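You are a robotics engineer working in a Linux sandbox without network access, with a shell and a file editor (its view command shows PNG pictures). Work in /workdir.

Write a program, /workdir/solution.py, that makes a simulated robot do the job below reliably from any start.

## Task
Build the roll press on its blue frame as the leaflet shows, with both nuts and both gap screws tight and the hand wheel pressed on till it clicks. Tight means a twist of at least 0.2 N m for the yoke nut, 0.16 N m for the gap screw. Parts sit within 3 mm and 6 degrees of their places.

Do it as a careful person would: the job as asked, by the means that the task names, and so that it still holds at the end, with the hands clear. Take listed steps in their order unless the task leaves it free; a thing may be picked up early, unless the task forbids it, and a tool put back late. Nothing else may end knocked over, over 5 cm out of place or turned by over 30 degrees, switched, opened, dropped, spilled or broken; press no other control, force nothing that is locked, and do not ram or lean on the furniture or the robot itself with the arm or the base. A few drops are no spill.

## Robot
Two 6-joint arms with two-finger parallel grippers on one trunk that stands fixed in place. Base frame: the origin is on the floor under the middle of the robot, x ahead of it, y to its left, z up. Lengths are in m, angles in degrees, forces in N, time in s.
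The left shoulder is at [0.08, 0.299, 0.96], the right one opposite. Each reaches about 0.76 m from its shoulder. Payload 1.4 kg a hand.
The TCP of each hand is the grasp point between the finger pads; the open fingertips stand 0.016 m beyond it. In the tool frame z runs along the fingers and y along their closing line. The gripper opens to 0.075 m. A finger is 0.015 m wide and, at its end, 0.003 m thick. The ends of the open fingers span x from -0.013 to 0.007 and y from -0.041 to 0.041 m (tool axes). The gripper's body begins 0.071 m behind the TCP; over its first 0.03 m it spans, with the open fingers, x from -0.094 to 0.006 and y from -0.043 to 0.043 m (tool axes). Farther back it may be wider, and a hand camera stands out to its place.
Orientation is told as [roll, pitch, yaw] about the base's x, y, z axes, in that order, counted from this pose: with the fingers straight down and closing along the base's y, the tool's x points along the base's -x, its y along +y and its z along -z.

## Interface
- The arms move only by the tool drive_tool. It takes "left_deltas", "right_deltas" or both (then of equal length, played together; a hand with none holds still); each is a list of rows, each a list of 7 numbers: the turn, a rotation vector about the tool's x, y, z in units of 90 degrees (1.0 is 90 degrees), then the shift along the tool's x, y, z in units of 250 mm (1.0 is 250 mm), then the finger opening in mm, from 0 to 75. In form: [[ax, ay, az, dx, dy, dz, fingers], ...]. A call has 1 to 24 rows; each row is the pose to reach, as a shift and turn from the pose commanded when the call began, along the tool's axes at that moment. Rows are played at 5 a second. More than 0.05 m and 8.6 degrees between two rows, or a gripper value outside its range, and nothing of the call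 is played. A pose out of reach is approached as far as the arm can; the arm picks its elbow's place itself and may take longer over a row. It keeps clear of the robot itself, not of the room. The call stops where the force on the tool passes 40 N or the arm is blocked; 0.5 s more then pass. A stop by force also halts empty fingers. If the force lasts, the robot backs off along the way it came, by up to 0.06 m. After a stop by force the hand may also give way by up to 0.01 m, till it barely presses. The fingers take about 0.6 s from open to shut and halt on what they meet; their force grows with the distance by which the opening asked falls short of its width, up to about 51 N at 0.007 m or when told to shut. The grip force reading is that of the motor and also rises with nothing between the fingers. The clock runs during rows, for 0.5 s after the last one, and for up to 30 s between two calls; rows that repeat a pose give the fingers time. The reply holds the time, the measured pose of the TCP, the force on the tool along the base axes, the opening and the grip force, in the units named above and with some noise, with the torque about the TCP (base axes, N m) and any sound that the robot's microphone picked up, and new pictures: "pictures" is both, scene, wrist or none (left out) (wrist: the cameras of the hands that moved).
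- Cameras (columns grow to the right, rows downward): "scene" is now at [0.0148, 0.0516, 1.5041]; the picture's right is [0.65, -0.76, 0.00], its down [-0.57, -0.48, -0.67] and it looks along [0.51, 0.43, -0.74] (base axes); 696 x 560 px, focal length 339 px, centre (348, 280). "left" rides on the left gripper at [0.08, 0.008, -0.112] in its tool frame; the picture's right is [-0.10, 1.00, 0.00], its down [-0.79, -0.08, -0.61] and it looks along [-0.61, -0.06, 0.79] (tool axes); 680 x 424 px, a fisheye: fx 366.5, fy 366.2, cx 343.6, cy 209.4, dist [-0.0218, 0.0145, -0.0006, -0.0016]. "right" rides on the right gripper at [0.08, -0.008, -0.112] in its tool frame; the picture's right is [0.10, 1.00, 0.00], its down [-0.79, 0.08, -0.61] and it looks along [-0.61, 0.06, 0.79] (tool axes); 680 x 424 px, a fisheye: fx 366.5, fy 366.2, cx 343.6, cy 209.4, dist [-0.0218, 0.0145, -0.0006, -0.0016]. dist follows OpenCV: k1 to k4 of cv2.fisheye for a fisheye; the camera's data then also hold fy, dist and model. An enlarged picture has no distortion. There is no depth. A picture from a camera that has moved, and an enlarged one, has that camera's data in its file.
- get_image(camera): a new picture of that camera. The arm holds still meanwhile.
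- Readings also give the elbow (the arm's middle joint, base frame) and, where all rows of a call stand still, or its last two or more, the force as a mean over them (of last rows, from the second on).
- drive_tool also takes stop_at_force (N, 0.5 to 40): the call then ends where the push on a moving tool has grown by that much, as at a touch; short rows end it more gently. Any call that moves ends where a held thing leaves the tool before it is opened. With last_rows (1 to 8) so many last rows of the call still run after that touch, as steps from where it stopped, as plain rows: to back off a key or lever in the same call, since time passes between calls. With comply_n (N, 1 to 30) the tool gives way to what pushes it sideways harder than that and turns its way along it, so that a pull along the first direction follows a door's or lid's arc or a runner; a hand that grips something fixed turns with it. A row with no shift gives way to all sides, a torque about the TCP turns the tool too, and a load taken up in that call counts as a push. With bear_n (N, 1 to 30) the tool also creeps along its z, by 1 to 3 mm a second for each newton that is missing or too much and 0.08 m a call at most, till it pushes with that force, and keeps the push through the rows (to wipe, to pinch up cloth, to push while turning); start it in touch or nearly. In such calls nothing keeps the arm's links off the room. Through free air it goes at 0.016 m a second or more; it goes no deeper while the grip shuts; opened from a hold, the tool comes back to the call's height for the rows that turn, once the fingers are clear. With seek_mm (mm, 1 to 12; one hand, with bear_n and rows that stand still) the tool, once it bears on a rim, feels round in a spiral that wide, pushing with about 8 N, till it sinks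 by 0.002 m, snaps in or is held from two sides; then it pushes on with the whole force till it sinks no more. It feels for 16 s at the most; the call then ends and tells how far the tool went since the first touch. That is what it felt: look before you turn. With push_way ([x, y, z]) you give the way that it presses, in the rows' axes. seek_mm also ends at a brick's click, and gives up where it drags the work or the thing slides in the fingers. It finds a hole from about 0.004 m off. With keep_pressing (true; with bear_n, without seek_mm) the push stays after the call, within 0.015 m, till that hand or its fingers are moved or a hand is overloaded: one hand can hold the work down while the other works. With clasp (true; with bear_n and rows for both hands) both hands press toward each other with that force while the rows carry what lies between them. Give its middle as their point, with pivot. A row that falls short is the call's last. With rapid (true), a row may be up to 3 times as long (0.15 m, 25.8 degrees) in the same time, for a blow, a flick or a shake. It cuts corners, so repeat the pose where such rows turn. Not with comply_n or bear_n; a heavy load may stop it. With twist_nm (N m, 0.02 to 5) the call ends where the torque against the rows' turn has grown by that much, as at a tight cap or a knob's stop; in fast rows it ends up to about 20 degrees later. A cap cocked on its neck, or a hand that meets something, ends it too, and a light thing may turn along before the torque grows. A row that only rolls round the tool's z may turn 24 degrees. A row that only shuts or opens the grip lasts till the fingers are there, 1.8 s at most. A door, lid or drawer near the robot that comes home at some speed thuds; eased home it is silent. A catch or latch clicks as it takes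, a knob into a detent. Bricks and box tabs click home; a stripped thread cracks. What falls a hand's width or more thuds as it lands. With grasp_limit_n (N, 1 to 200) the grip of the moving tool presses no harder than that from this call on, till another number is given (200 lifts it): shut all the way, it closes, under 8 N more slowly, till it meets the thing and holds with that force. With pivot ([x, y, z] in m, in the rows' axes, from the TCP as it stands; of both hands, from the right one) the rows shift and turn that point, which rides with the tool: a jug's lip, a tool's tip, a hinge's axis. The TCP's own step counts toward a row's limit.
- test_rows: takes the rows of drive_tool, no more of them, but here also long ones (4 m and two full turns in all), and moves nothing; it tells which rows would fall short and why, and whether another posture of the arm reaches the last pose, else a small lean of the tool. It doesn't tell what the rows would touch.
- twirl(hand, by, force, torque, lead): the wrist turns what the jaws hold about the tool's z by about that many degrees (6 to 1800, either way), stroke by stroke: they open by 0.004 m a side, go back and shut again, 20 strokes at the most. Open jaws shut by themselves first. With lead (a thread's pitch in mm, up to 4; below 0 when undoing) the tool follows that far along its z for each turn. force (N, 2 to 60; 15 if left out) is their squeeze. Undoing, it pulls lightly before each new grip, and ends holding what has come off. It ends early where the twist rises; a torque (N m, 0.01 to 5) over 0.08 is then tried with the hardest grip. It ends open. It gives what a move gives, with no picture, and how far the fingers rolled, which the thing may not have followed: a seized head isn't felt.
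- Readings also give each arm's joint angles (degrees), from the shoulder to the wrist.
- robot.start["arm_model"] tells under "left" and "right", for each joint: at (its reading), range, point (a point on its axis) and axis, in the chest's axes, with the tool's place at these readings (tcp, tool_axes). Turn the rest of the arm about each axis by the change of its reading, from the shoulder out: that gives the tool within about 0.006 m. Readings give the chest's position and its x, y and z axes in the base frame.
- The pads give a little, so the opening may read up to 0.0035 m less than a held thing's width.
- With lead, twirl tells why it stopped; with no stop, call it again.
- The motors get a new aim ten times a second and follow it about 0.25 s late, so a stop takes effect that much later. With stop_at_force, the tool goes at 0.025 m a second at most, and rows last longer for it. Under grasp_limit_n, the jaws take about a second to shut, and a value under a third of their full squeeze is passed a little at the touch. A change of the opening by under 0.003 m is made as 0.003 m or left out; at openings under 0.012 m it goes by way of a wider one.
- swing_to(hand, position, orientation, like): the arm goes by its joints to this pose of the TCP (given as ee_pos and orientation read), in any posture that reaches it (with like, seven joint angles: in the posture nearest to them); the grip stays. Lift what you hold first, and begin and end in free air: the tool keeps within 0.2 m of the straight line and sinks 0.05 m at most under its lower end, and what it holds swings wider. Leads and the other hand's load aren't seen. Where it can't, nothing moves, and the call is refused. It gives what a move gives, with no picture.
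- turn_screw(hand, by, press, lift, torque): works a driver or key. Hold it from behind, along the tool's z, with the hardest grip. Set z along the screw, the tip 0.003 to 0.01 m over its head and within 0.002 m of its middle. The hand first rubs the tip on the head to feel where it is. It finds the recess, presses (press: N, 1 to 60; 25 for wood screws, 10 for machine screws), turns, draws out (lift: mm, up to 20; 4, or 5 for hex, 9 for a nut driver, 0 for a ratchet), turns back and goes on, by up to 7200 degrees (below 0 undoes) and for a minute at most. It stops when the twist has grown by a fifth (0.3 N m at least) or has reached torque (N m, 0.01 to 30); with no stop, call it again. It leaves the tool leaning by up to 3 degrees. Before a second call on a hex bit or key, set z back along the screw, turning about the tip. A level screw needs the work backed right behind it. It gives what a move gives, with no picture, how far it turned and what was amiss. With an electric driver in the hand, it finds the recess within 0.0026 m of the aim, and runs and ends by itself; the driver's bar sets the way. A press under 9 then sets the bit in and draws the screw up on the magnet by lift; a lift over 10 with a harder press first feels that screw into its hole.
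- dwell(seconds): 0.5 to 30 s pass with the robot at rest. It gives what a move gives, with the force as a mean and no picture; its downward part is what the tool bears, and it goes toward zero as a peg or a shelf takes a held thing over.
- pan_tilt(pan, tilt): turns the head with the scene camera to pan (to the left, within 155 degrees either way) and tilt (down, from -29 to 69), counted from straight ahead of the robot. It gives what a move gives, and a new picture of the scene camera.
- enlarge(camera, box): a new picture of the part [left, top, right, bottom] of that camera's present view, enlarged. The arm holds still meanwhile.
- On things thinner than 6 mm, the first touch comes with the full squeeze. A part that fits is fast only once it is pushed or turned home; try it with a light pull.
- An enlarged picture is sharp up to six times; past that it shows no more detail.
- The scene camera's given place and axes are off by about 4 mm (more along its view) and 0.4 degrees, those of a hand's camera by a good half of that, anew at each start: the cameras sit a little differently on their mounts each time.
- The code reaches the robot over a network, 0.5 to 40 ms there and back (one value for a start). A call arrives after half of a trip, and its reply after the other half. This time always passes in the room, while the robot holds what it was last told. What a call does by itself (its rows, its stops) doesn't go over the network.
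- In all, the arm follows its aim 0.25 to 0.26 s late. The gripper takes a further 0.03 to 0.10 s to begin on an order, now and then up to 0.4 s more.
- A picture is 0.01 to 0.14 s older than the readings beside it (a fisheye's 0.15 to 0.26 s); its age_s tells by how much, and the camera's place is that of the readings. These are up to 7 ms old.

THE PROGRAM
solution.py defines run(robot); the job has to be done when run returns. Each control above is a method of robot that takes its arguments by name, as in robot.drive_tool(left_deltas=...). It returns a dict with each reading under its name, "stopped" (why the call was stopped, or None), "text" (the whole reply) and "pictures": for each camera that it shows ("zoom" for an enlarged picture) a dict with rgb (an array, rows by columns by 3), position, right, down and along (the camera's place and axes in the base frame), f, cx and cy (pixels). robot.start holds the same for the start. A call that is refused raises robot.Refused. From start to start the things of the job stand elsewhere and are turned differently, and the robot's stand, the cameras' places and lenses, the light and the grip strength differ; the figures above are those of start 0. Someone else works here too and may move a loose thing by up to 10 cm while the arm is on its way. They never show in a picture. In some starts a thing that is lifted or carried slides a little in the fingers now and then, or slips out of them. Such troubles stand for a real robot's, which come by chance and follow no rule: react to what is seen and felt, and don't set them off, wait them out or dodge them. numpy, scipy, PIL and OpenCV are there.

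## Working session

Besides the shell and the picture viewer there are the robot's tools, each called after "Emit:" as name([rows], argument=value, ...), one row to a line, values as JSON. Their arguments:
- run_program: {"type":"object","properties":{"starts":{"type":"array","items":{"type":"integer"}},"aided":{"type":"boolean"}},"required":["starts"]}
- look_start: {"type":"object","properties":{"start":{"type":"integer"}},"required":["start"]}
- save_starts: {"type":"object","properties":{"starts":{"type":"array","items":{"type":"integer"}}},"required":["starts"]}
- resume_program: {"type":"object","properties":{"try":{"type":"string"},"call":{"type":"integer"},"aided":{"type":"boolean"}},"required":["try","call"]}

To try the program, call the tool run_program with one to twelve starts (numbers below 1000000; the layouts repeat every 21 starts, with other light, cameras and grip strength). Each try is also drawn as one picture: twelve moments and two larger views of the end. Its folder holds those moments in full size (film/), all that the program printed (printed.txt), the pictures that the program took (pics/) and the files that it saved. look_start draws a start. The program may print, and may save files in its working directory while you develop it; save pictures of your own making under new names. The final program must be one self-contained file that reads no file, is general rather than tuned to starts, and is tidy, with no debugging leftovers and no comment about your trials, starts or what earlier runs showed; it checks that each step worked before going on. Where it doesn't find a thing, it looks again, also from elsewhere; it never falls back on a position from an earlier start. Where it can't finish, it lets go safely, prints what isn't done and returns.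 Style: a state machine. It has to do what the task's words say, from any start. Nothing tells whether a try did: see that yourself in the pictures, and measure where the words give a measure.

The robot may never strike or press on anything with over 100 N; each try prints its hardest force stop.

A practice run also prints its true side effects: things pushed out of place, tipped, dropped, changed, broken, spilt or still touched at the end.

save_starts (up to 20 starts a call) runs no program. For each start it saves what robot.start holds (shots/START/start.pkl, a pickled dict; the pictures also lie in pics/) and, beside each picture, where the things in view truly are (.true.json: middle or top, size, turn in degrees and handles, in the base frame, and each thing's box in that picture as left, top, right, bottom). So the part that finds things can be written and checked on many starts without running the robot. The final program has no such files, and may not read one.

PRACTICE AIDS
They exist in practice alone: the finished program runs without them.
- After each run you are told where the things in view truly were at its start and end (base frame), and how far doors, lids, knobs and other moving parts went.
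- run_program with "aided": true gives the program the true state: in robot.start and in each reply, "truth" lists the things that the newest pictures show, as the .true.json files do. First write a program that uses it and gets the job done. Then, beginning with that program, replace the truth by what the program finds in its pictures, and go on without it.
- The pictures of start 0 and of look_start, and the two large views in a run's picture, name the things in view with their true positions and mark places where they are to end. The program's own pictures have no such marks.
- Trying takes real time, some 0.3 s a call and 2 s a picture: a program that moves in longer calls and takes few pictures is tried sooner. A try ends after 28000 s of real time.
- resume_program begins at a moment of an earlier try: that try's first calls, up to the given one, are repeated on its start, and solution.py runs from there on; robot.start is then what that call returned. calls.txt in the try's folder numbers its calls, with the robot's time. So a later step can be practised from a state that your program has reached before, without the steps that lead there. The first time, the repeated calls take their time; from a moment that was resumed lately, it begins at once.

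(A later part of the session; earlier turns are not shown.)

```bash
cd /workdir && ls && wc -l src/* && cat w/build.py && cat w/t109.py
```

```text
pics
runs
shots
solution.py
src
src_v1
src_v2
src_v3exp
src_v4pre
src_v5
src_v5pre
src_v6
start0
w
    88 src/a_geom.py
   193 src/b_shape.py
   201 src/c_models.py
   257 src/d_vision.py
    83 src/e_arm.py
   127 src/e_parts.py
   342 src/f_arm.py
   242 src/g_find.py
   382 src/h_plan.py
   832 src/j_job.py
  2747 total
"""build.py [final] | [key=value ...] [x=file]"""
import glob,sys,re
src='\n\n'.join(open(f).read().rstrip('\n')+'\n' for f in sorted(glob.glob('/workdir/src/*.py')))
if sys.argv[1:2]==['final']:
    src=''.join(l for l in src.splitlines(True) if not l.rstrip().endswith('# DEV'))
else:
    src+='\n\n'+open('/workdir/w/devlib.py').read()
    for a in sys.argv[1:]:
        k,v=a.split('=',1)
        if k=='x': src+='\n'+open(v).read()
        elif k=='resume':
            run,n=v.split(':'); f=sorted(glob.glob(f'/workdir/runs/{run}*/c{int(n):04d}_*.ck'),key=__import__('os').path.getmtime)[-1]; src+=f'\nRESUME={f!r}\n'; print(f)
        elif k=='state': src+=f'\nRESUME_STATE={v!r}\n'
        elif k=='stop': src+=f'\nSTOP=lambda job,name: name=="choose" and job.seats and job.seats[0].name=={v!r}\n'
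open('/workdir/solution.py','w').write(src)
compile(src,'solution.py','exec')
exec(open('/workdir/w/dev.py').read())
os.makedirs('/tmp/mock',exist_ok=True); os.chdir('/tmp/mock')
st=pickle.load(open('/workdir/shots/3/start.pkl','rb'))
R=type('R',(),dict(start=st,Refused=KeyError)); DEV['robot']=R
for ck in sorted(glob.glob('/workdir/runs/061_start24[0-3]/c*_release.ck')):
    job=loadck(ck)
    if job.move.seat.kind is not TABLE: continue
    arm=job.move.arm
    def send(aims,way=(),opening=None,**o):
        print('  send',len(aims),(np.array(aims)[[0,-1],1:4]/DEG).round(1).tolist()[:8]); arm.q=np.array(aims[-1])
    arm.send=send; job.sight_press=lambda *a: True; arm.grip=lambda w: (print('  grip',w/MM),setattr(arm,'width',w)); arm.wait=lambda:None; arm.anchor=lambda:None
    arm.rest=lambda:None
    print(ck[-35:],job.move.seat.name, job.move.seat.swing)
    print(job.release().__name__)
    print(job.pat().__name__)
```

```bash
cd /workdir && cat src/j_job.py
```

```text
# ---------------------------------------------------------------- the job

PARKED, LEANING = np.array([[0, 10, 95, 60, 90, 0], [25, 42, 62, 50, 90, 0]]) * DEG
PATIENCE = 8  # the setbacks at one step after which the job is given up
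STANDOFF = 5 * MM  # how far before its guides a part is lined up
# Where its guides are tried if it does not go in at once: along the hand's reach and along its closing line.
FEELERS = np.array([(0, 0), (0, 0), (1.5, 0), (-1.5, 0), (0, 1), (0, -1), (3, 0), (-3, 0), (4.5, 0), (-4.5, 0)]) * MM
# A table's way over its pins: how far beyond them, as seen from the shoulder, how high over them, and the push.
SWEEP = np.array([(1, 7, 0), (-0.5, 5, 0), (-1.7, 2.5, 0), (-1.7, 0.5, 0), (-1.3, 0, 0.5), (-0.9, 0, 1.1)]
                 + [(x, 0, 1.3) for x in np.arange(-0.25, 7, 0.75)])
SEATED = 3 * MM  # how far short of its seat a part may be
HANGING = "a feed table hangs on its pins"
RAILS = 47 * MM  # the opening at which the fingertips meet a table's rails
GLIDE_PACE = np.array([1, 0.9, 2, 1.5, 2, 2]) * DEG  # of the joints, in a row
PITCH = 1.25 * MM
TIGHT = {NUT: 0.2, SCREW: 0.16}
DRAG, FREE_TWIST = 0.1, 0.1  # what the joints' friction adds to the reading of a twist, and the most that a free thread takes
NEARLY_DOWN = 3 * MM


def tolerance(across, along, turn, line, axle=np.zeros(3)):
    """Weights for a miss: so much across a line, so much along it, and so much of a turn count as 1.
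    A turn about the axle matters little."""
    weights = np.zeros((6, 6))
    weights[:3, :3] = (np.eye(3) - np.outer(line, line)) / across + np.outer(line, line) / along
    weights[3:, 3:] = (np.eye(3) - 0.7 * np.outer(axle, axle)) / turn
    return weights


def fit_in_guides(view, seat, blockers):
    """The best fit of a part that is in its seat or on its way there; in doubt, the seated one."""
    kind = seat.kind
    info = np.linalg.inv(np.linalg.inv(spread((0.5, 0.5, 1.5), 1)) + np.outer(kind.spin, kind.spin) * (8 * DEG) ** 2)
    rises = np.arange(0, seat.entry + 4 * MM, 3 * MM)
    fits = [search_pose(kind.shape, seat.at(rise), info, view, blockers, 0, kind.spins) for rise in rises]
    fit = max(fits, key=lambda f: f.merit + 0.08 * (seat.rise(f.T) < 2.5 * MM))
    note("check", seat.name, round(fit.share, 2), fit.count, pose_step(seat.T, fit.T) / UNITS, round(fits[0].merit, 2), round(max(f.merit for f in fits[2:]), 2))  # DEV
    return fit


def pushing(force):
    return np.r_[force, 0, 0, 0]


class Job:
    """A state machine: each state is a method that returns the next one. A step that fails raises Trouble."""

    def __init__(self, robot):
        self.robot = robot
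        self.hands, self.arms = [Arm(robot, hand) for hand in SIDE], []  # all arms, and those that reach the frame
        self.seats = press_seats()  # the ones that are still empty
        self.pan = robot.start["head pan, tilt"][0]
        self.bench = self.wide = self.busy = self.move = self.winding = None
        self.height = None  # how far the nut or screw that is on its thread has still to go
        self.troubles, self.failed, self.searched = [], [], False
        self.glimpsed = False  # a part is faintly seen in its seat: that counts once it is found nowhere else

    def run(self, state):
        while state and len(self.troubles) < PATIENCE + 5:
            checkpoint(self, state)  # DEV
            try:
                state = state()
            except (Trouble, ValueError, self.robot.Refused) as trouble:
                note("TROUBLE", traceback.format_exc() if isinstance(trouble, ValueError) else trouble)  # DEV
                self.troubles.append(str(trouble))
                state = self.recover
        if self.seats:
            print(f"Stopped: {self.troubles[-1]}. Not done: {', '.join(seat.name for seat in self.seats)}.")
        else:
            print("The roll press is built.")

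    def recover(self):
        """Get the hand free, then go on from what is seen."""
        arm, move = self.busy, self.move
        if move:
            self.failed.append((move.arm, move.grip))
            move.arm.aim_known = False
        if arm and arm.load:
            return self.put_back if len(self.troubles) < PATIENCE + 2 else self.let_go
        if arm and arm.opening < arm.width - 2 * MM:
            arm.grip(arm.width + 6 * MM)
        if len(self.troubles) >= PATIENCE:
            return self.finish
        if self.bench is None:
            return self.begin
        return self.inspect if self.height is not None or move and self.over_seat(move.arm) else self.survey

    def let_go(self):
        """Lower a part that can be brought nowhere until it rests on what is under it, and leave it there."""
        arm = self.busy
        height = lowest(arm.load.kind.shape, arm.held())
        arm.anchor()
        arm.go(shifted(arm.tool(), -height * EZ), free=False, stop_at_force=8)
        arm.unload()
        arm.grip(arm.width + 8 * MM)
        arm.anchor()
        arm.go(shifted(arm.tool(), 50 * MM * EZ))
        return self.finish

    def finish(self):
        self.park()

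    # ---- moving about

    def parked(self, arm):
        return PARKED + JOINT[0] * (-SIDE[arm.hand] * self.pan - 80) * DEG

    def travel(self, arm, goal):
        """Take an arm, with what it holds, to a tool pose or to joint angles; the other arm makes room first."""
        if self.busy not in (None, arm):
            self.park()
        arm.aim_known &= arm is self.busy and arm.load is not None
        self.busy = arm
        for berth in (15 * MM, 20 * MM, 45 * MM):
            arm.anchor()
            arm.follow(passage(arm, arm.solve(goal)[0] if goal.ndim == 2 else goal, self.bench.solids(), berth))
            if not arm.stopped:
                return
            if berth > 15 * MM:
                arm.anchor()
                arm.follow(way_back(arm, 60 * MM), free=False)
        raise Trouble("the arm is held up on its way")

    def park(self):
        if self.busy is not None:
            self.travel(self.busy, self.parked(self.busy))
            self.busy = None

    def blockers(self, arm=None, without=None):
        """What may hide things from a camera."""
        things = [(shape, T, -CHEST_MARGIN * MM if shape is CHEST else 0.5 * MM) for shape, T in self.bench.solids(without)]
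        return things + ([(hand_shape(arm.hand, arm.width, False), arm.tool(), 1.5 * MM)] if arm else [])

    def least_share(self, kind):
        """How much of a part's outline a picture must confirm; less after each setback."""
        return max(0.3, kind.sure - 0.05 * len(self.troubles))

    # ---- getting to know the bench

    def begin(self):
        """Swing the arms out of the view and find the frame."""
        for arm in self.hands:
            arm.swing(self.parked(arm))
        for turn in (0, 45, -45, 90, -90):
            self.wide = View(self.robot.pan_tilt(pan=float(np.clip(self.pan + turn, -150, 150)), tilt=54)["pictures"]["scene"])
            frame = find_frame(self.robot, self.wide)
            if frame is not None:
                break
        else:
            raise Trouble("the blue frame is not to be seen")
        self.wide.T = inv(frame) @ self.wide.told
        self.bench = Bench(inv(turned(frame, self.wide.told[:3, 3], np.cross(frame[:3, 2], EZ))), find_leaflet(self.wide))
        for arm in self.hands:
            arm.stand(self.bench.base)
        note("frame", frame[:3, 3], heading(frame) / DEG)  # DEV
        return self.survey

    def close_up(self, points):
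        return enlarged(self.robot, self.wide, points)

    def take_stock(self, views, close_up, arm=None):
        """List the loose parts from these pictures; one that they do not show stays where it was last seen.
        Pictures that an arm is out for only add what is missing."""
        kinds, known, self.bench.parts = [seat.kind for seat in self.seats], self.bench.parts, []
        blockers = self.blockers(arm)
        found = detect(views, kinds, blockers)
        for part in [p for p in found if p.certain() and not arm] + known + found:
            places = sum(LOOKS[kind] is LOOKS[part.kind] for kind in kinds)
            if sum(LOOKS[p.kind] is LOOKS[part.kind] for p in self.bench.parts) < places and not any(map(part.overlaps, self.bench.parts)):
                self.bench.add(part)
        rolls = [part for part in self.bench.parts if part.kind in ROLLS]
        ends = [measure_roll(roll, close_up, blockers) if roll in found else float(roll.kind is UPPER_ROLL) for roll in rolls]
        for roll, end in zip(rolls, ends):
            roll.kind = UPPER_ROLL if LOWER_ROLL not in kinds or end > (np.mean(ends) if len(ends) > 1 else 0.3) else LOWER_ROLL
        note("stock", len(self.bench.parts), "of", len(kinds), np.array(ends), [(p.kind.name[:6], np.round(p.middle()[:2] / MM).astype(int).tolist(), round(float(p.merit), 2)) + (() if p.stand or p.T[2, 2] > 0.9 else (p.T[2, :3].round(1).tolist(),)) for p in self.bench.parts if p in found and not any(norm(p.middle() - k.middle()) < 0.012 for k in known)])  # DEV

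    def survey(self):
        """Look over the whole bench with the head camera."""
        self.park()
        size = np.diff(BENCH_AREA, axis=0)[0] / (2, 4)
        middles = [np.r_[BENCH_AREA[0] + size * (i + 0.5, j + 0.5), 0] for i in range(2) for j in range(4)]
        views = [self.close_up(around(middle, size / 2 + 0.02, (0, 0.04))) for middle in middles]
        keep_views(views)  # DEV
        self.take_stock(list(filter(None, views)), self.close_up)
        self.searched = False
        return self.choose if self.arms else self.calibrate

    def calibrate(self):
        """Each arm that reaches the frame looks at it from several sides."""
        useful = []
        for arm in self.hands:
            views = [(0.06 * EZ, 0, 5, 0.38), (0.06 * EZ, 35, 5, 0.32), (0.06 * EZ, -35, 5, 0.32), (0.08 * EZ, 0, 40, 0.3)]
            if norm(apply(arm.base, shoulder(arm.hand))[:2]) > 0.7:
                continue
            fits = 0
            for target, *how in views:
                T = vantage(arm, target, self.bench.solids(), *how)
                if T is not None:
                    self.travel(arm, T)
                    search = (0.08, 0.03, 0.02, 0.02)[fits]
                    view = arm.look(around(np.zeros(3), 0.1 + search, (0, 0.12)))
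                    fits += arm.locate(view, FRAME, np.eye(4), np.zeros((6, 6)), self.blockers(arm)[1:], search, 0.4).share >= 0.4
            if fits < 2:
                raise Trouble("a hand camera does not find the frame")
            useful.append(arm)
        if not useful:
            raise Trouble("the frame is out of reach")
        note("calibrated", [(a.hand, a.state[BASE] / MM, a.state[OFFSETS] / DEG) for a in useful])  # DEV
        self.arms = useful
        return self.choose

    def search(self):
        """Look for missing parts: behind each shoulder while that arm leans away, then with the hand cameras,
        first where the last part was handled."""
        self.searched = True
        for arm in self.arms:
            shade = self.wide.on_level(self.wide.project(apply(arm.base, shoulder(arm.hand)) + 0.1 * EZ), 0)
            if (BENCH_AREA[0] < shade[:2]).all() and (shade[:2] < BENCH_AREA[1]).all():
                self.travel(arm, LEANING)
                views = [self.close_up(around(shade + y * EY, 0.15, (0, 0.04))) for y in (-0.08, 0.08)]
                keep_views(views)  # DEV
                self.take_stock(list(filter(None, views)), self.close_up, arm)
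        near = self.move.part.middle() if self.move else np.zeros(3)
        spots = [np.array([x, y, 0]) for x in (-0.17, 0.1) for y in (-0.42, -0.17, 0.1, 0.35)]
        for spot in sorted(spots, key=lambda spot: norm((spot - near)[:2])):
            if len(self.bench.parts) >= len(self.seats):
                break
            arm = min(self.arms, key=lambda a: norm(apply(a.base, shoulder(a.hand)) - spot))
            poses = (vantage(arm, spot, self.bench.solids(), turn, -35, 0.33) for turn in (0, 45, -45, 90, -90))
            T = next((T for T in poses if T is not None), None)
            if T is not None:
                self.travel(arm, T)
                view = arm.look()
                keep_views([view])  # DEV
                self.take_stock([view], arm.look, arm)
        return self.choose

    # ---- taking a part

    def choose(self):
        """Plan the next move."""
        if not self.seats or len(self.troubles) >= PATIENCE:
            return self.finish
        if len(self.bench.parts) < len(self.seats) and not self.searched:
            return self.search
        seat, self.move = self.seats[0], None
        parts = [part for part in self.bench.parts if part.kind is seat.kind]
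        if self.glimpsed and len(parts) < sum(other.kind is seat.kind for other in self.seats):
            return self.complete
        if not parts:
            raise Trouble(f"no {seat.kind.name} is to be seen")
        self.move = move = best_move(self.arms, parts, seat, self.bench, self.failed)
        if move is None:
            raise Trouble(f"no arm can bring the {seat.name} to its place")
        note("plan", seat.name, move.seat.name[:5], move.note, (move.part.T @ move.take)[:3, 2], (move.seat.T @ move.give)[:3, 2], move.release / MM)  # DEV
        return self.pick

    def sight_part(self, search, strictness):
        """Fit the part that is to be taken in a new picture; tells how far it lies from where it was thought to.
        Where the fit is poor, the other ways in which it can lie are tried."""
        move = self.move
        arm, part, kind, before = move.arm, move.part, move.part.kind, move.part.T
        view = arm.look(around(part.middle(), 0.8 * kind.shape.size + search, (-0.02, 0.02)))
        blockers, least = self.blockers(arm, part), strictness * self.least_share(kind)
        fit = arm.locate(view, kind.shape, before, kind.doubt(before, 3, 3, 0.7 if part.stand else 0.2), blockers, search, least, kind.guesses)
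        note("part", kind.name, round(fit.share, 2), pose_step(before, fit.T) / UNITS)  # DEV
        if fit.share < kind.sure + 0.15:
            other = identify(view, [kind], apply(fit.T, LOOKS[kind].patch), blockers)
            note("  other", other and (round(other.merit, 2), round(fit.merit, 2), other.T[2, :3]))  # DEV
            if other and other.merit > fit.merit + 0.12:
                part.T, part.stand = other.T, other.stand
                return np.inf
        if fit.share < least:
            self.bench.parts.remove(part)
            raise Trouble(f"the {kind.name} is not where it was seen")
        if kind is LOWER_ROLL and (long_end(view, fit.T, blockers) or 0) > 0.5:
            for roll in [p for p in self.bench.parts if p.kind in ROLLS]:
                roll.kind = UPPER_ROLL if roll is part else LOWER_ROLL
            raise Trouble("the roll under the hand is the upper one")
        part.T, grasp = kind.levelled(before, fit.T), before @ move.take
        move.take = kind.own_turn(part.T[:3, :3].T @ before[:3, :3]) @ move.take
< truncated lines 282-542 >
...            self.revise()
            self.align(shift)
            if self.dive():
                return self.start_thread if seat.kind in THREADED else self.press_on if seat.kind is WHEEL else self.lower
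        raise Trouble(f"the {seat.name} does not go in")

    def line_up(self, rise, shift, within):
        """Bring the part about to this rise, until a picture shows it in line with the shoulder and its seat."""
        arm, seat = self.move.arm, self.move.seat
        weights = tolerance(40 * MM, within, 1.2 * DEG, arm.across(), arm.across())
        T, point = shifted(self.tool_for(rise), shift), seat.tip(rise) + shift
        for _ in range(5):
            if abs(self.rise() - rise) > 3.5 * MM + within:
                self.glide(rise, self.hold(), shift)
            else:
                arm.settle(T, point, weights, 1, 0)
            self.sight_frame()
            if norm(weights @ arm.miss(T, point)) < 1.3 and abs(self.rise() - rise) < 10 * MM:
                break

    def sweep(self, shift):
        """Draw a table outward over the tops of its pins under a light push; tells whether it has sunk onto them.
        While shoulder and elbow both slide and neither turns back, even a stretched arm keeps close to its aim."""
        arm, seat = self.move.arm, self.move.seat
        out, tip = np.cross(arm.across(), EZ), seat.tip(seat.entry) + shift
        steps = shift + SWEEP[:, :2] @ [out, EZ] * MM
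        self.line_up(seat.entry + SWEEP[0, 1] * MM, steps[0] * (1, 1, 0), 0.6 * MM)
        note("lined", offset(self), arm.q[2] / DEG, true_off(arm))  # DEV
        route = np.array([arm.reaching(shifted(self.tool_for(seat.entry), step), tip) for step in steps])
        route[:, [0, 4, 5]] = arm.angles()[[0, 4, 5]]
        pushes = SWEEP[1:, 2:] * np.r_[-EZ, np.cross(tip - arm.tool(route[-1])[:3, 3], -EZ)]
        ways, motors, _ = arm.leading(route)
        ways[2:, 1], ways[3:, 2] = 1, -1
        for aims in np.split([arm.aiming(*row) for row in zip(motors, ways, pushes)], [7, 10, 13]):
            arm.send([*aims, aims[-1]])
            note("  swept", offset(self), arm.q[2] / DEG, arm.force, true_off(arm))  # DEV
            depth, beyond = seat.entry - self.rise(), (arm.held() - seat.T)[:3, 3] @ out - shift @ out
            if arm.stopped or depth > 5.5 * MM or beyond > 5.5 * MM or arm.force @ out < -10:
                break
        seen = self.sight_press(arm, seat, arm.held(), 3 * MM)
        note("dive", offset(self), (seat.entry - self.rise()) / MM, self.move.arm.force, true_off(arm))  # DEV
        return seen and seat.entry - self.rise() > 2.3 * MM and norm((arm.held() - seat.T)[:2, 3]) < 5 * MM

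    def slide_on(self):
        """Put a table on its pins at the end of the arm's reach."""
        for tries, aside in enumerate(np.array([0, 0, 0, 1, -1]) * MM):
            if tries == 2:
                self.sight_anew()
            if self.sweep(aside * self.move.arm.across()):
                return self.release
        raise Trouble(f"the {self.move.seat.name} does not go on its pins")

    def lower(self):
        move = self.move
        if self.rise() > move.release + 1.5 * MM:
            move.arm.go(self.tool_for(move.release - 1 * MM), stride=6 * MM, free=False)
        note("lowered", offset(self), move.release / MM, move.arm.force)  # DEV
        return self.release

    def press_on(self):
        """Slide the wheel along its shaft, then push harder and harder until it clicks."""
        arm, seat = self.move.arm, self.move.seat
        arm.heard = ""
        for push in (3, 8, 20, 26, 32, 37):
            force = push * seat.way
            route = np.vstack([arm.angles(), arm.line(self.tool_for(max(0.0, self.rise() - 12 * MM)), 5 * MM)])
            aims = arm.leading(route, np.r_[force, np.cross((arm.held() - arm.tool())[:3, 3], force)])[2]
            arm.send([*aims] + [aims[-1]] * 3)
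            note("push", push, offset(self), arm.force, arm.width / MM)  # DEV
            if "snap" in arm.heard or "click" in arm.heard:
                arm.send([arm.resting(arm.angles())] * 3)
                return self.release
        raise Trouble("the hand wheel does not click")

    def release(self):
        move = self.move
        arm, seat = move.arm, move.seat
        move.give = self.hold()
        arm.unload()
        arm.grip(move.grip.loose)
        self.withdraw()
        return self.complete if seat.kind is WHEEL else self.inspect

    def withdraw(self):
        """Take the empty hand back from the seat. Fingers that catch on the gap screws are drawn together."""
        arm, seat, give = self.move.arm, self.move.seat, self.move.give
        if not seat.swing:
            arm.go(seat.at(seat.approach) @ give)
            return
        self.glide(seat.approach, give)
        arm.rest()
        note("withdrawn", (arm.tool() - seat.T @ give)[:3, 3] / MM, arm.force)  # DEV
        if 15 * MM < seat.rise(arm.tool() @ inv(give)) < seat.approach - 20 * MM:
            arm.grip(RAILS)
            self.glide(seat.approach, give)

    def pat(self):
        """Press a table that hangs on its pins home by its rails."""
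        arm, seat, give = self.move.arm, self.move.seat, self.move.give
        hand, aside = hand_shape(arm.hand, RAILS), np.sign(seat.T[0, 3]) * 3 * MM * EX
        touch = next(rise for rise in np.arange(60) * MM
                     if gap(hand, shifted(seat.T, aside + rise * EZ) @ give, [(TABLE.shape, seat.T)]) > 0)
        arm.opening = RAILS
        self.travel(arm, seat.at(seat.approach) @ give)
        self.sight_press(arm, seat, seat.T, 10 * MM)
        self.glide(touch + 10 * MM, give, aside)
        arm.rest()
        drop = max(0.0, seat.rise(arm.tool() @ inv(give)) - touch) + 1 * MM
        step = -drop * JOINT[1] / arm.slopes(arm.angles())[2, 1]
        arm.follow(arm.angles() + np.outer((0.5, 1, 1), step), pushing(-1.3 * EZ), False)
        note("patted", touch / MM, drop / MM, (arm.tool() - seat.T @ give)[:3, 3] / MM, arm.force)  # DEV
        self.withdraw()
        return self.inspect

    def looks_at_seat(self):
        """Pictures of the seat, each with what hides things in it and the share of an outline that counts as seen:
        from where the hand is, from the head, then from other sides."""
        arm, seat = self.busy or self.move.arm, self.move.seat
        middle = apply(seat.T, seat.kind.shape.middle)
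        yield self.sight_press(arm, seat, seat.T, 3 * MM), self.blockers(arm), 0.3
        self.park()
        yield self.close_up(around(middle, 0.1, (-0.03, 0.05))), self.blockers(), 0.45 if seat.kind is TABLE else 0.6
        places = [(arm, vantage(arm, middle, self.bench.solids(), turn, 5, 0.3)) for arm in self.arms for turn in range(-50, 51, 25)]
        places = [(self.shown(arm, T), arm, T) for arm, T in places if T is not None]
        for shown, arm, T in sorted(places, key=lambda place: -place[0])[:3]:
            if shown:
                self.travel(arm, T)
                yield self.sight_press(arm, seat, seat.T, 10 * MM), self.blockers(arm), 0.3

    def shown(self, arm, T):
        """The area in pixels that the seated part would span in a picture taken with the tool at T."""
        seat, blockers = self.move.seat, self.blockers() + [(hand_shape(arm.hand, arm.width, False), T, 1.5 * MM)]
        uv = seen_edges(seat.kind.shape, seat.T, arm.lens.at(T @ arm.eye()), blockers)[1]
        return cv2.contourArea(cv2.convexHull(np.float32(uv))) if len(uv) > 20 else 0

    def inspect(self):
        """See that the part is in its seat. One that is stuck on its way there is taken anew."""
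        seat, rises, self.height = self.move.seat, [], None
        for view, blockers, least in self.looks_at_seat():
            fit = view and fit_in_guides(view, seat, blockers)
            if fit and fit.share > 0.25 and seat.rise(fit.T) < SEATED and seat.kind not in (*THREADED, WHEEL):
                self.glimpsed = True
            if fit and fit.share > least:
                rises.append(seat.rise(fit.T))
                if seat.kind in THREADED:
                    self.height = rises[-1]
                    return self.reach_knob
                if seat.kind is TABLE and rises[-1] > SEATED / 2 and self.troubles.count(HANGING) < 2:
                    self.troubles.append(HANGING)
                    return self.pat
                if rises[-1] < SEATED and seat.kind is not WHEEL:
                    return self.complete
        self.troubles.append(f"the {seat.name} is not in its place")
        if not rises:
            return self.survey
        self.bench.parts.append(Part(seat.kind, seat.at(np.median(rises))))
        return self.choose

    def complete(self):
        seat = self.seats.pop(0)
        self.bench.press.append((seat.kind.shape, seat.T))
        self.move = self.winding = self.height = None
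        self.troubles, self.failed, self.glimpsed = [], [], False
        return self.choose

    # ---- turning nuts and screws

    def start_thread(self):
        """The first stroke, made with the grip that brought the part."""
        move = self.move
        arm, seat, route = move.arm, move.seat, [move.arm.angles()] * 2
        for turn in np.arange(5, 101, 5) * DEG:
            T = turned(arm.tool(), seat.T[:3, 3], -turn * EZ)
            q, room = arm.solve(T)
            cramped = room < 8 * DEG or gap(hand_shape(arm.hand, move.grip.wide), T, self.bench.solids()) < 3 * MM
            if room < 0 or turn > FIRST_STROKE and cramped:
                break
            route.append(q)
        note("first stroke", 5 * len(route) - 10)  # DEV
        self.height = self.rise()
        arm.unload()
        arm.follow(paced(arm, route, STROKE_TURN, STROKE_PACE), pushing(3 * seat.way), False)
        arm.grip(move.grip.wide)
        arm.go(shifted(arm.tool(), 25 * MM * EZ))
        return self.reach_knob

    def sight_knob(self):
        """Measure how far the nut or screw has still to go, from where the line of sight to it meets its axis."""
        arm, seat = self.winding.arm, self.winding.seat
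        kind, T = seat.kind, seat.at(self.height)
        self.sight_press(arm, seat, T, 4 * MM)
        view = arm.look(around(T[:3, 3], 0.02, (-0.005, kind.shape.high[2] + 0.005)), 70)
        fit = search_pose(kind.shape, T, spread((0.7, 0.7, 2), (0.3, 0.3, 10)), view, self.blockers(arm), 3 * MM, kind.spins)
        knob = apply(fit.T, kind.shape.high * EZ)
        sight = knob - view.T[:3, 3]
        if fit.share > 0.3:
            self.height = max(0.0, seat.rise(shifted(fit.T, sight * ((T[:3, 3] - knob)[:2] @ sight[:2]) / (sight[:2] @ sight[:2]))))
        note("knob", round(fit.share, 2), pose_step(seat.T, fit.T) / UNITS, self.height / MM)  # DEV

    def reach_knob(self):
        seat = self.seats[0]
        w = self.winding = self.winding or best_winding(self.arms, seat, self.bench.solids())
        note("winding", w.arm.hand, w.grip.T[:3, 2], w.grip.pad / MM, w.low / DEG, w.high / DEG)  # DEV
        w.arm.opening = w.grip.wide
        self.bench.press.append((seat.kind.shape, seat.at(self.height)))
        try:
            self.travel(w.arm, w.tool(w.high, self.height + 25 * MM))
        finally:
            self.bench.press.pop()
        self.sight_knob()
        w.arm.go(w.tool(w.high, self.height))
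        return self.wind

    def twist(self):
        """The torque with which the hand turns the part."""
        arm = self.winding.arm
        return (arm.torque + np.cross((arm.tool() - self.winding.seat.T)[:3, 3], arm.force))[2]

    def close_in(self, bearing, within):
        """Bring the open fingers round the middle of the knob."""
        w = self.winding
        T = w.tool(bearing, self.height)
        w.arm.anchor()
        if w.arm.settle(T, apply(T, w.grip.pad), tolerance(within, within, 4 * DEG, EZ), 6) > 2:
            raise Trouble(f"the fingers do not get round the {w.seat.name}")

    def stroke(self):
        """Forth with a light grip, which slides once the part is down, and back with open fingers.
        Tells whether the part held against it."""
        w = self.winding
        arm, light = w.arm, w.grip.width - 4.5 * MM
        self.close_in(w.high, 2.5 * MM)
        arm.follow(w.arc(w.low, self.height), free=False, opening=light)
        empty, firm = arm.width < light + 1.2 * MM, arm.stopped or self.twist() > FREE_TWIST
        note("stroke", (inv(w.tool(w.low, self.height)) @ arm.tool())[:3, 3] / MM, arm.force, round(self.twist(), 2), arm.width / MM)  # DEV
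        if arm.stopped or empty:
            arm.grip(w.grip.wide)
            arm.anchor()
            if self.height > NEARLY_DOWN or not firm:
                raise Trouble(f"the fingers lose the {w.seat.name}")
        self.height = max(0.0, self.height - PITCH * (w.high - w.low) / (2 * np.pi))
        arm.follow(w.arc(w.high, self.height), opening=w.grip.wide)
        return firm

    def wind(self):
        """Some strokes, then a look at how far the part has come."""
        w, before = self.winding, self.height
        strokes = int(np.clip((before + 1 * MM) / PITCH * 2 * np.pi / (w.high - w.low), 2, 6))
        firm = any(self.stroke() and self.height < NEARLY_DOWN for _ in range(strokes))
        self.sight_knob()
        stalled = before - self.height < 0.2 * MM
        if self.height < NEARLY_DOWN and (firm or stalled):
            return self.tighten
        if stalled:
            raise Trouble(f"the {w.seat.name} does not go down")
        if before - self.height > 1 * MM:
            self.troubles = self.troubles[:-1]
        return self.wind

    def tighten(self):
        """Small steps with the hardest grip, until it slides or the twist is well past the one asked for."""
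        w = self.winding
        arm, seat = w.arm, w.seat
        bearing = min(w.high, (w.low + w.high) / 2 + 20 * DEG)
        arm.follow(w.arc(bearing, self.height))
        self.close_in(bearing, 1.5 * MM)
        arm.grip(0)
        route = np.array([arm.solve(turned(arm.tool(), seat.T[:3, 3], -turn * DEG * EZ))[0] for turn in np.arange(0, 36, 2)])
        twists = [0.0, 0.0]
        for aim in arm.leading(route)[2]:
            arm.send([aim] * 2)
            twists.append(self.twist() - DRAG)
            if arm.stopped or min(twists[-2:]) > 2 * TIGHT[seat.kind] or len(twists) > 7 and max(twists) < FREE_TWIST:
                break
        note("twists", np.array(twists))  # DEV
        arm.send([arm.resting(arm.angles())] * 2)
        arm.grip(w.grip.wide)
        self.sight_knob()
        arm.go(shifted(arm.tool(), 25 * MM * EZ))
        if sorted(twists)[-2] < TIGHT[seat.kind] + 0.03:
            raise Trouble(f"the {seat.name} is not tight")
        if self.height > NEARLY_DOWN:
            raise Trouble(f"the {seat.name} binds before it is down")
        return self.complete


def run(robot):
    if develop(robot):  # DEV
        return  # DEV
    job = Job(robot)
    job.run(job.begin)
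```

```bash
cd /workdir && sed -n 280,545p src/j_job.py
```

```text
        part.T, grasp = kind.levelled(before, fit.T), before @ move.take
        move.take = kind.own_turn(part.T[:3, :3].T @ before[:3, :3]) @ move.take
        step = pose_step(grasp, part.T @ move.take)
        return norm(step[:3]) + 0.04 * norm(step[3:])

    def pick_opening(self):
        """How far the fingers open for the part: farther for a stretched arm, which strays more, if there is room."""
        move = self.move
        T, wider = move.part.T @ move.take, min(move.grip.wide + 10 * MM, 75 * MM)
        shape, solids = hand_shape(move.arm.hand, wider, False), self.bench.solids(move.part)
        roomy = lowest(shape, T) > 0 and all(gap(shape, shifted(T, rise * MM * EZ), solids) > 3 * MM for rise in (0, 20, 40))
        return wider if roomy and move.arm.solve(T)[0][2] < 60 * DEG else move.grip.wide

    def pick(self):
        move = self.move
        arm, part = move.arm, move.part
        hover = hover_over(part.kind) * EZ
        arm.opening = self.pick_opening()
        self.travel(arm, shifted(part.T @ move.take, hover))
        if self.sight_part(15 * MM, 1) > 15 * MM:
            self.troubles.append(f"the {part.kind.name} does not stay in its place")
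            return self.choose
        above = shifted(part.T @ move.take, hover)
        if norm((above - arm.tool())[:2, 3]) > 4 * MM:
            arm.go(above)
        arm.settle(above, above[:3, 3], tolerance(25 * MM, 2.5 * MM, 5 * DEG, above[:3, 1]), 1, 2)
        arm.go(part.T @ move.take, (12 - 8 * arm.stretch()) * MM)
        if self.sight_part(4 * MM, 0.75) > 8 * MM:
            self.troubles.append(f"the {part.kind.name} does not stay in its place")
            arm.go(shifted(arm.tool(), hover))
            return self.choose
        T, weights = part.T @ move.take, tolerance(1.5 * MM, 1.5 * MM, 2 * DEG, EZ)
        if all(arm.settle(T, T[:3, 3], weights / slack, tries) > 1.6 for slack, tries in ((1, 6), (1.6, 4))):
            raise Trouble(f"the fingers do not get round the {part.kind.name}")
        arm.grip(0)
        note("width", arm.width / MM, move.grip.width / MM)  # DEV
        if abs(arm.width + 0.5 * MM - move.grip.width) > 3 * MM:
            raise Trouble(f"the grip on the {part.kind.name} failed")
        self.bench.take(part)
        self.glimpsed = False
        arm.take(part.kind, step_pose(move.take, pose_step(T, arm.tool()) * (1, 0, 1, 0, 1, 0)))
        arm.go(shifted(arm.tool(), hover))
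        return self.carry

    # ---- bringing it

    def hold(self):
        """The tool's pose in the axes of the held part, as that is to be turned in its seat."""
        hold = self.move.arm.hold()
        return self.move.seat.kind.own_turn(self.move.give[:3, :3] @ hold[:3, :3].T) @ hold

    def tool_for(self, rise):
        """The tool's pose that brings the held part to its seat, so far short of it."""
        return self.move.seat.at(rise) @ self.hold()

    def rise(self):
        return self.move.seat.rise(self.move.arm.held())

    def over_seat(self, arm):
        move = self.move
        return move.seat in self.seats and norm((move.seat.T @ move.give - arm.tool())[:2, 3]) < 40 * MM

    def landmark(self, arm):
        """The shape by which a hand camera finds the frame at this stage, and the kinds of parts that it takes in."""
        kinds = [seat.kind for seat in self.seats]
        if kinds[0] is TABLE and arm.stretch() > 0:
            return PRESS, [HALF, DOUBLE, YOKE, *ROLLS, *THREADED]
        return (FRAME, []) if YOKE in kinds else (YOKED, [YOKE])

    def sight_press(self, arm, seat, part, search):
        """Fit the frame in a new picture, around the seat that is being filled by a part with this pose.
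        Gives that picture, or None if it does not show the frame."""
        shape, kinds = self.landmark(arm)
        scope, tries = around(apply(seat.at(seat.entry), seat.kind.shape.middle), 0.07, (-0.07, 0.03)), ((search, 0.3), (search + 12 * MM, 0.2))
        if shape is PRESS:  # the arm is at full stretch, where it bends and strays the most
            scope, tries = around(np.zeros(3), 0.075, (0.02, 0.14)), ((10 * MM, 0.38), (20 * MM, 0.3))
            arm.doubt[LOCAL, LOCAL] += np.linalg.inv(spread((3, 1.2, 3), 0.1))
        for reach, least in tries:
            others = [b for b in self.blockers(arm)[1:] if all(b[0] is not kind.shape for kind in kinds)]
            view = arm.look(scope)
            fit = arm.locate(view, shape, np.eye(4), np.zeros((6, 6)), others + [(seat.kind.shape, part, 2 * MM)], reach, least)
            if fit.share >= least:
                return view
            note("  poor frame", fit.share)  # DEV
            arm.doubt[LOCAL, LOCAL] += np.linalg.inv(spread(3, 0.2))
        return None

    def sight_frame(self, search=3 * MM):
        if not self.sight_press(self.move.arm, self.move.seat, self.move.arm.held(), search):
            raise Trouble("the hand camera does not find the frame")

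    def sight_held(self):
        """Fit the held part in a close picture, if need be as one that has slid or turned; tells whether it is seen."""
        arm, kind = self.move.arm, self.move.seat.kind
        T, grip, blockers = arm.held(), inv(arm.hold()), self.blockers(arm)
        nods = [inv(grip) @ turned(grip, 8 * MM * EZ, a * DEG * EY) for a in (-30, -20, -10, 10, 20, 30)]
        if seen_edges(kind.shape, T, arm.lens.at(arm.camera()), blockers)[4].sum() < 15:
            return False
        for margin, doubt, guesses in ((4 * MM, spread((2, 1, 2), (0.7, 2, 0.7)), []), (15 * MM, spread((6, 1.5, 6), (2, 15, 2)), nods)):
            view = arm.look(np.vstack([apply(shifted(T, margin * e), kind.shape.cloud) for e in (EZ, -EZ, EY, -EY, EX, -EX)]), 70)
            info = np.linalg.inv(carried_over(grip, np.linalg.inv(doubt)) + np.outer(kind.spin, kind.spin) * (8 * DEG) ** 2)
            fit = search_pose(kind.shape, arm.held(), info, view, self.blockers(arm), margin + MM, kind.guesses + guesses)
            note("held", round(fit.share, 2), fit.count, pose_step(arm.held(), fit.T) / UNITS)  # DEV
            if fit.share >= self.least_share(kind):
                arm.load.seen = inv(view.T) @ fit.T
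                return True
        return False

    def revise(self):
        """Make sure that the part can be put in as it now lies in the fingers."""
        seat = self.move.seat
        slide = pose_step(seat.T @ self.move.give, self.tool_for(0))
        if norm(slide[:3]) > 5 * MM or norm(slide[3:]) > 6 * DEG:
            move = revised_move(self.move, self.bench)
            note("revised", slide / UNITS, move and move.release / MM)  # DEV
            if move is None:
                raise Trouble(f"the {seat.name} has slid in the fingers")
            self.move = move

    def carry(self):
        arm, seat = self.move.arm, self.move.seat
        self.travel(arm, self.tool_for(seat.approach))
        if seat not in self.seats:
            return self.lay_down
        self.sight_frame(10 * MM)
        if not self.sight_held():
            raise Trouble(f"the {seat.name} is not seen in the fingers")
        self.revise()
        if seat.kind is TABLE and arm.solve(self.tool_for(seat.entry))[0][2] < 48 * DEG:
            return self.slide_on
        weights = tolerance(1.5 * MM, 8 * MM, 2 * DEG, seat.way, seat.T[:3, :3] @ seat.kind.spin[3:])
        arm.settle(self.tool_for(seat.approach), seat.tip(seat.approach), weights, 3)
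        return self.insert

    def put_back(self):
        """Take a part that cannot be put in as it is held back to the bench."""
        move = self.move
        arm, part = move.arm, move.part
        if self.over_seat(arm):
            self.glide(move.seat.approach, move.give)
        self.move = best_set_down(move, self.bench)
        if self.move is None:
            arm.take(part.kind, move.take)
            self.move = Move(arm, move.grip, part, move.take, spare_seat(part.kind, part.T), move.take, 0.0)
        return self.carry

    def lay_down(self):
        """Set the part on the bench. One that has turned too far in the fingers is left to right itself there."""
        move = self.move
        arm, seat, seen = move.arm, move.seat, move.arm.load.seen
        self.sight_held()
        if Spot([arm], seat.kind, seat.T, self.bench.solids(), present_holds(arm)).best(move.grip)[0] == np.inf:
            arm.load.seen = seen
        arm.go(self.tool_for(8 * MM))
        arm.settle(self.tool_for(6 * MM), seat.tip(6 * MM), tolerance(3 * MM, 2 * MM, 2 * DEG, EZ), 3)
        self.advance(-2 * MM, 1.5)
        T = arm.held()
        arm.unload()
        arm.grip(move.grip.wide)
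        self.bench.add(Part(seat.kind, shifted(seat.T, (apply(T, seat.kind.shape.middle) - apply(seat.T, seat.kind.shape.middle)) * (1, 1, 0)),
                            move.part.stand if seat.T is move.part.T else None))
        arm.go(shifted(arm.tool(), seat.approach * EZ))
        return self.choose

    # ---- putting it in

    def lead(self):
        """The joints' step that advances the held part by a metre, and where that takes the part. As few joints as
        possible share in it: friction then holds the others where they are."""
        arm, way = self.move.arm, self.move.seat.way
        J = arm.slopes(arm.angles(), arm.held()[:3, 3])[:3]
        joints = [1] if way[2] < 0 else [0] if abs(unit(J[:, 0]) @ way) > 0.9 else [0, 3]
        step = np.linalg.lstsq(J[:, joints], way, rcond=None)[0] @ JOINT[joints]
        step /= way @ J @ step
        return step, J @ step

    def advance(self, rise, push=None):
        """Move the held part in or out, up to this rise; with a push, it may meet something."""
        arm, way = self.move.arm, self.move.seat.way
        options = {} if push is None else dict(push=pushing(push * way), free=False)
        arm.follow([arm.angles() + (self.rise() - rise) * self.lead()[0]], **options)

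    def align(self, shift):
        """Creep to where an advance leads the part into its guides, until a picture confirms the place."""
        arm, seat = self.move.arm, self.move.seat
        lever = {YOKE: 70, LOWER_ROLL: 40, UPPER_ROLL: 40, WHEEL: 27}.get(seat.kind, 20)
        for _ in range(4):
            if self.rise() < seat.entry + 2 * MM:
                self.advance(seat.entry + STANDOFF)
            arm.anchor()
            self.sight_frame()
            line = self.lead()[1]
            start = shift - STANDOFF * line
            T, point = shifted(self.tool_for(seat.entry), start), seat.tip(seat.entry) + start
            weights = tolerance(0.7 * MM, 4 * MM, 0.7 / lever, unit(line), seat.T[:3, :3] @ seat.kind.spin[3:])
            if norm(weights @ arm.miss(T, point)) < 1:
                return
            miss = arm.settle(T, point, weights, 6)
        if miss > 5:
            raise Trouble(f"the {seat.name} cannot be lined up")

    def depth(self):
        """How far the held part is in its guides, allowing for the bending of the arm under its push."""
        arm, seat = self.move.arm, self.move.seat
        push = max(0.0, -(arm.force + arm.weight * EZ) @ seat.way)
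        return seat.entry - self.rise() - push * (seat.way @ arm.slopes(arm.angles())[:3]) ** 2 @ (2 / RIGIDITY)

    def dive(self):
        """Lead the part into its guides; tells whether it went in."""
        arm, seat = self.move.arm, self.move.seat
        if seat.kind in (NUT, SCREW, WHEEL):
            self.advance(seat.entry - 7 * MM, 2.5)
            self.sight_press(arm, seat, arm.held(), 3 * MM)
            note("dive", offset(self), (seat.entry - self.rise()) / MM, self.move.arm.force)  # DEV
            depth, aside = seat.entry - self.rise(), norm((arm.held() - seat.T)[:2, 3])
            if seat.kind is NUT and depth > 8 * MM:
                raise Trouble(f"the {seat.name} does not meet its thread")
            return depth > (3 * MM if seat.kind is WHEEL else max(1.3 * MM, aside - 0.3 * MM))
        for push in (0, 2.5, 5):
            self.advance(seat.entry - 7 * MM, push)
            note("dive", offset(self), self.depth() / MM, self.move.arm.force)  # DEV
            if self.depth() > min(4 * MM, max(2.5 * MM, seat.entry - self.move.release)):
                return True
        return False

    def feelers(self):
        """The shifts with which the part is tried in its guides, one after the other."""
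        way = self.move.seat.way
        far = unit(np.cross(way, self.move.arm.tool()[:3, 1]))
        return FEELERS @ [far, np.cross(far, way)]

    def glide(self, rise, hold, shift=np.zeros(3)):
        """Lead the hand along the seat's own way, until a part so held is at this rise and so far aside."""
        arm, seat = self.move.arm, self.move.seat
        rises = np.linspace(seat.rise(arm.tool() @ inv(hold)), rise, 50)
        route = [arm.reaching(shifted(seat.at(r), shift * ramp(-abs(r - rise), -3 * MM, 0)) @ hold, seat.tip(r)) for r in rises]
        arm.anchor()
        arm.follow(paced(arm, route, 1.3 * DEG, GLIDE_PACE))

    def sight_anew(self):
        """Draw the part back to where it is well seen, and see how it lies in the fingers."""
        self.line_up(self.move.seat.approach, np.zeros(3), 3 * MM)
        self.sight_held()
        self.revise()

    def near_guides(self):
        seat = self.move.seat
        rise = seat.entry + STANDOFF + 2 * MM
        if seat.swing:
            self.glide(rise, self.hold())
        else:
            self.move.arm.go(self.tool_for(rise))

    def insert(self):
        seat = self.move.seat
        self.near_guides()
        for tries, shift in enumerate(self.feelers()):
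            if tries % 3 == 1:
                self.advance(seat.entry + STANDOFF)
                if not self.sight_held() and tries > 1:
                    self.sight_anew()
                    self.near_guides()
                self.revise()
            self.align(shift)
            if self.dive():
                return self.start_thread if seat.kind in THREADED else self.press_on if seat.kind is WHEEL else self.lower
```

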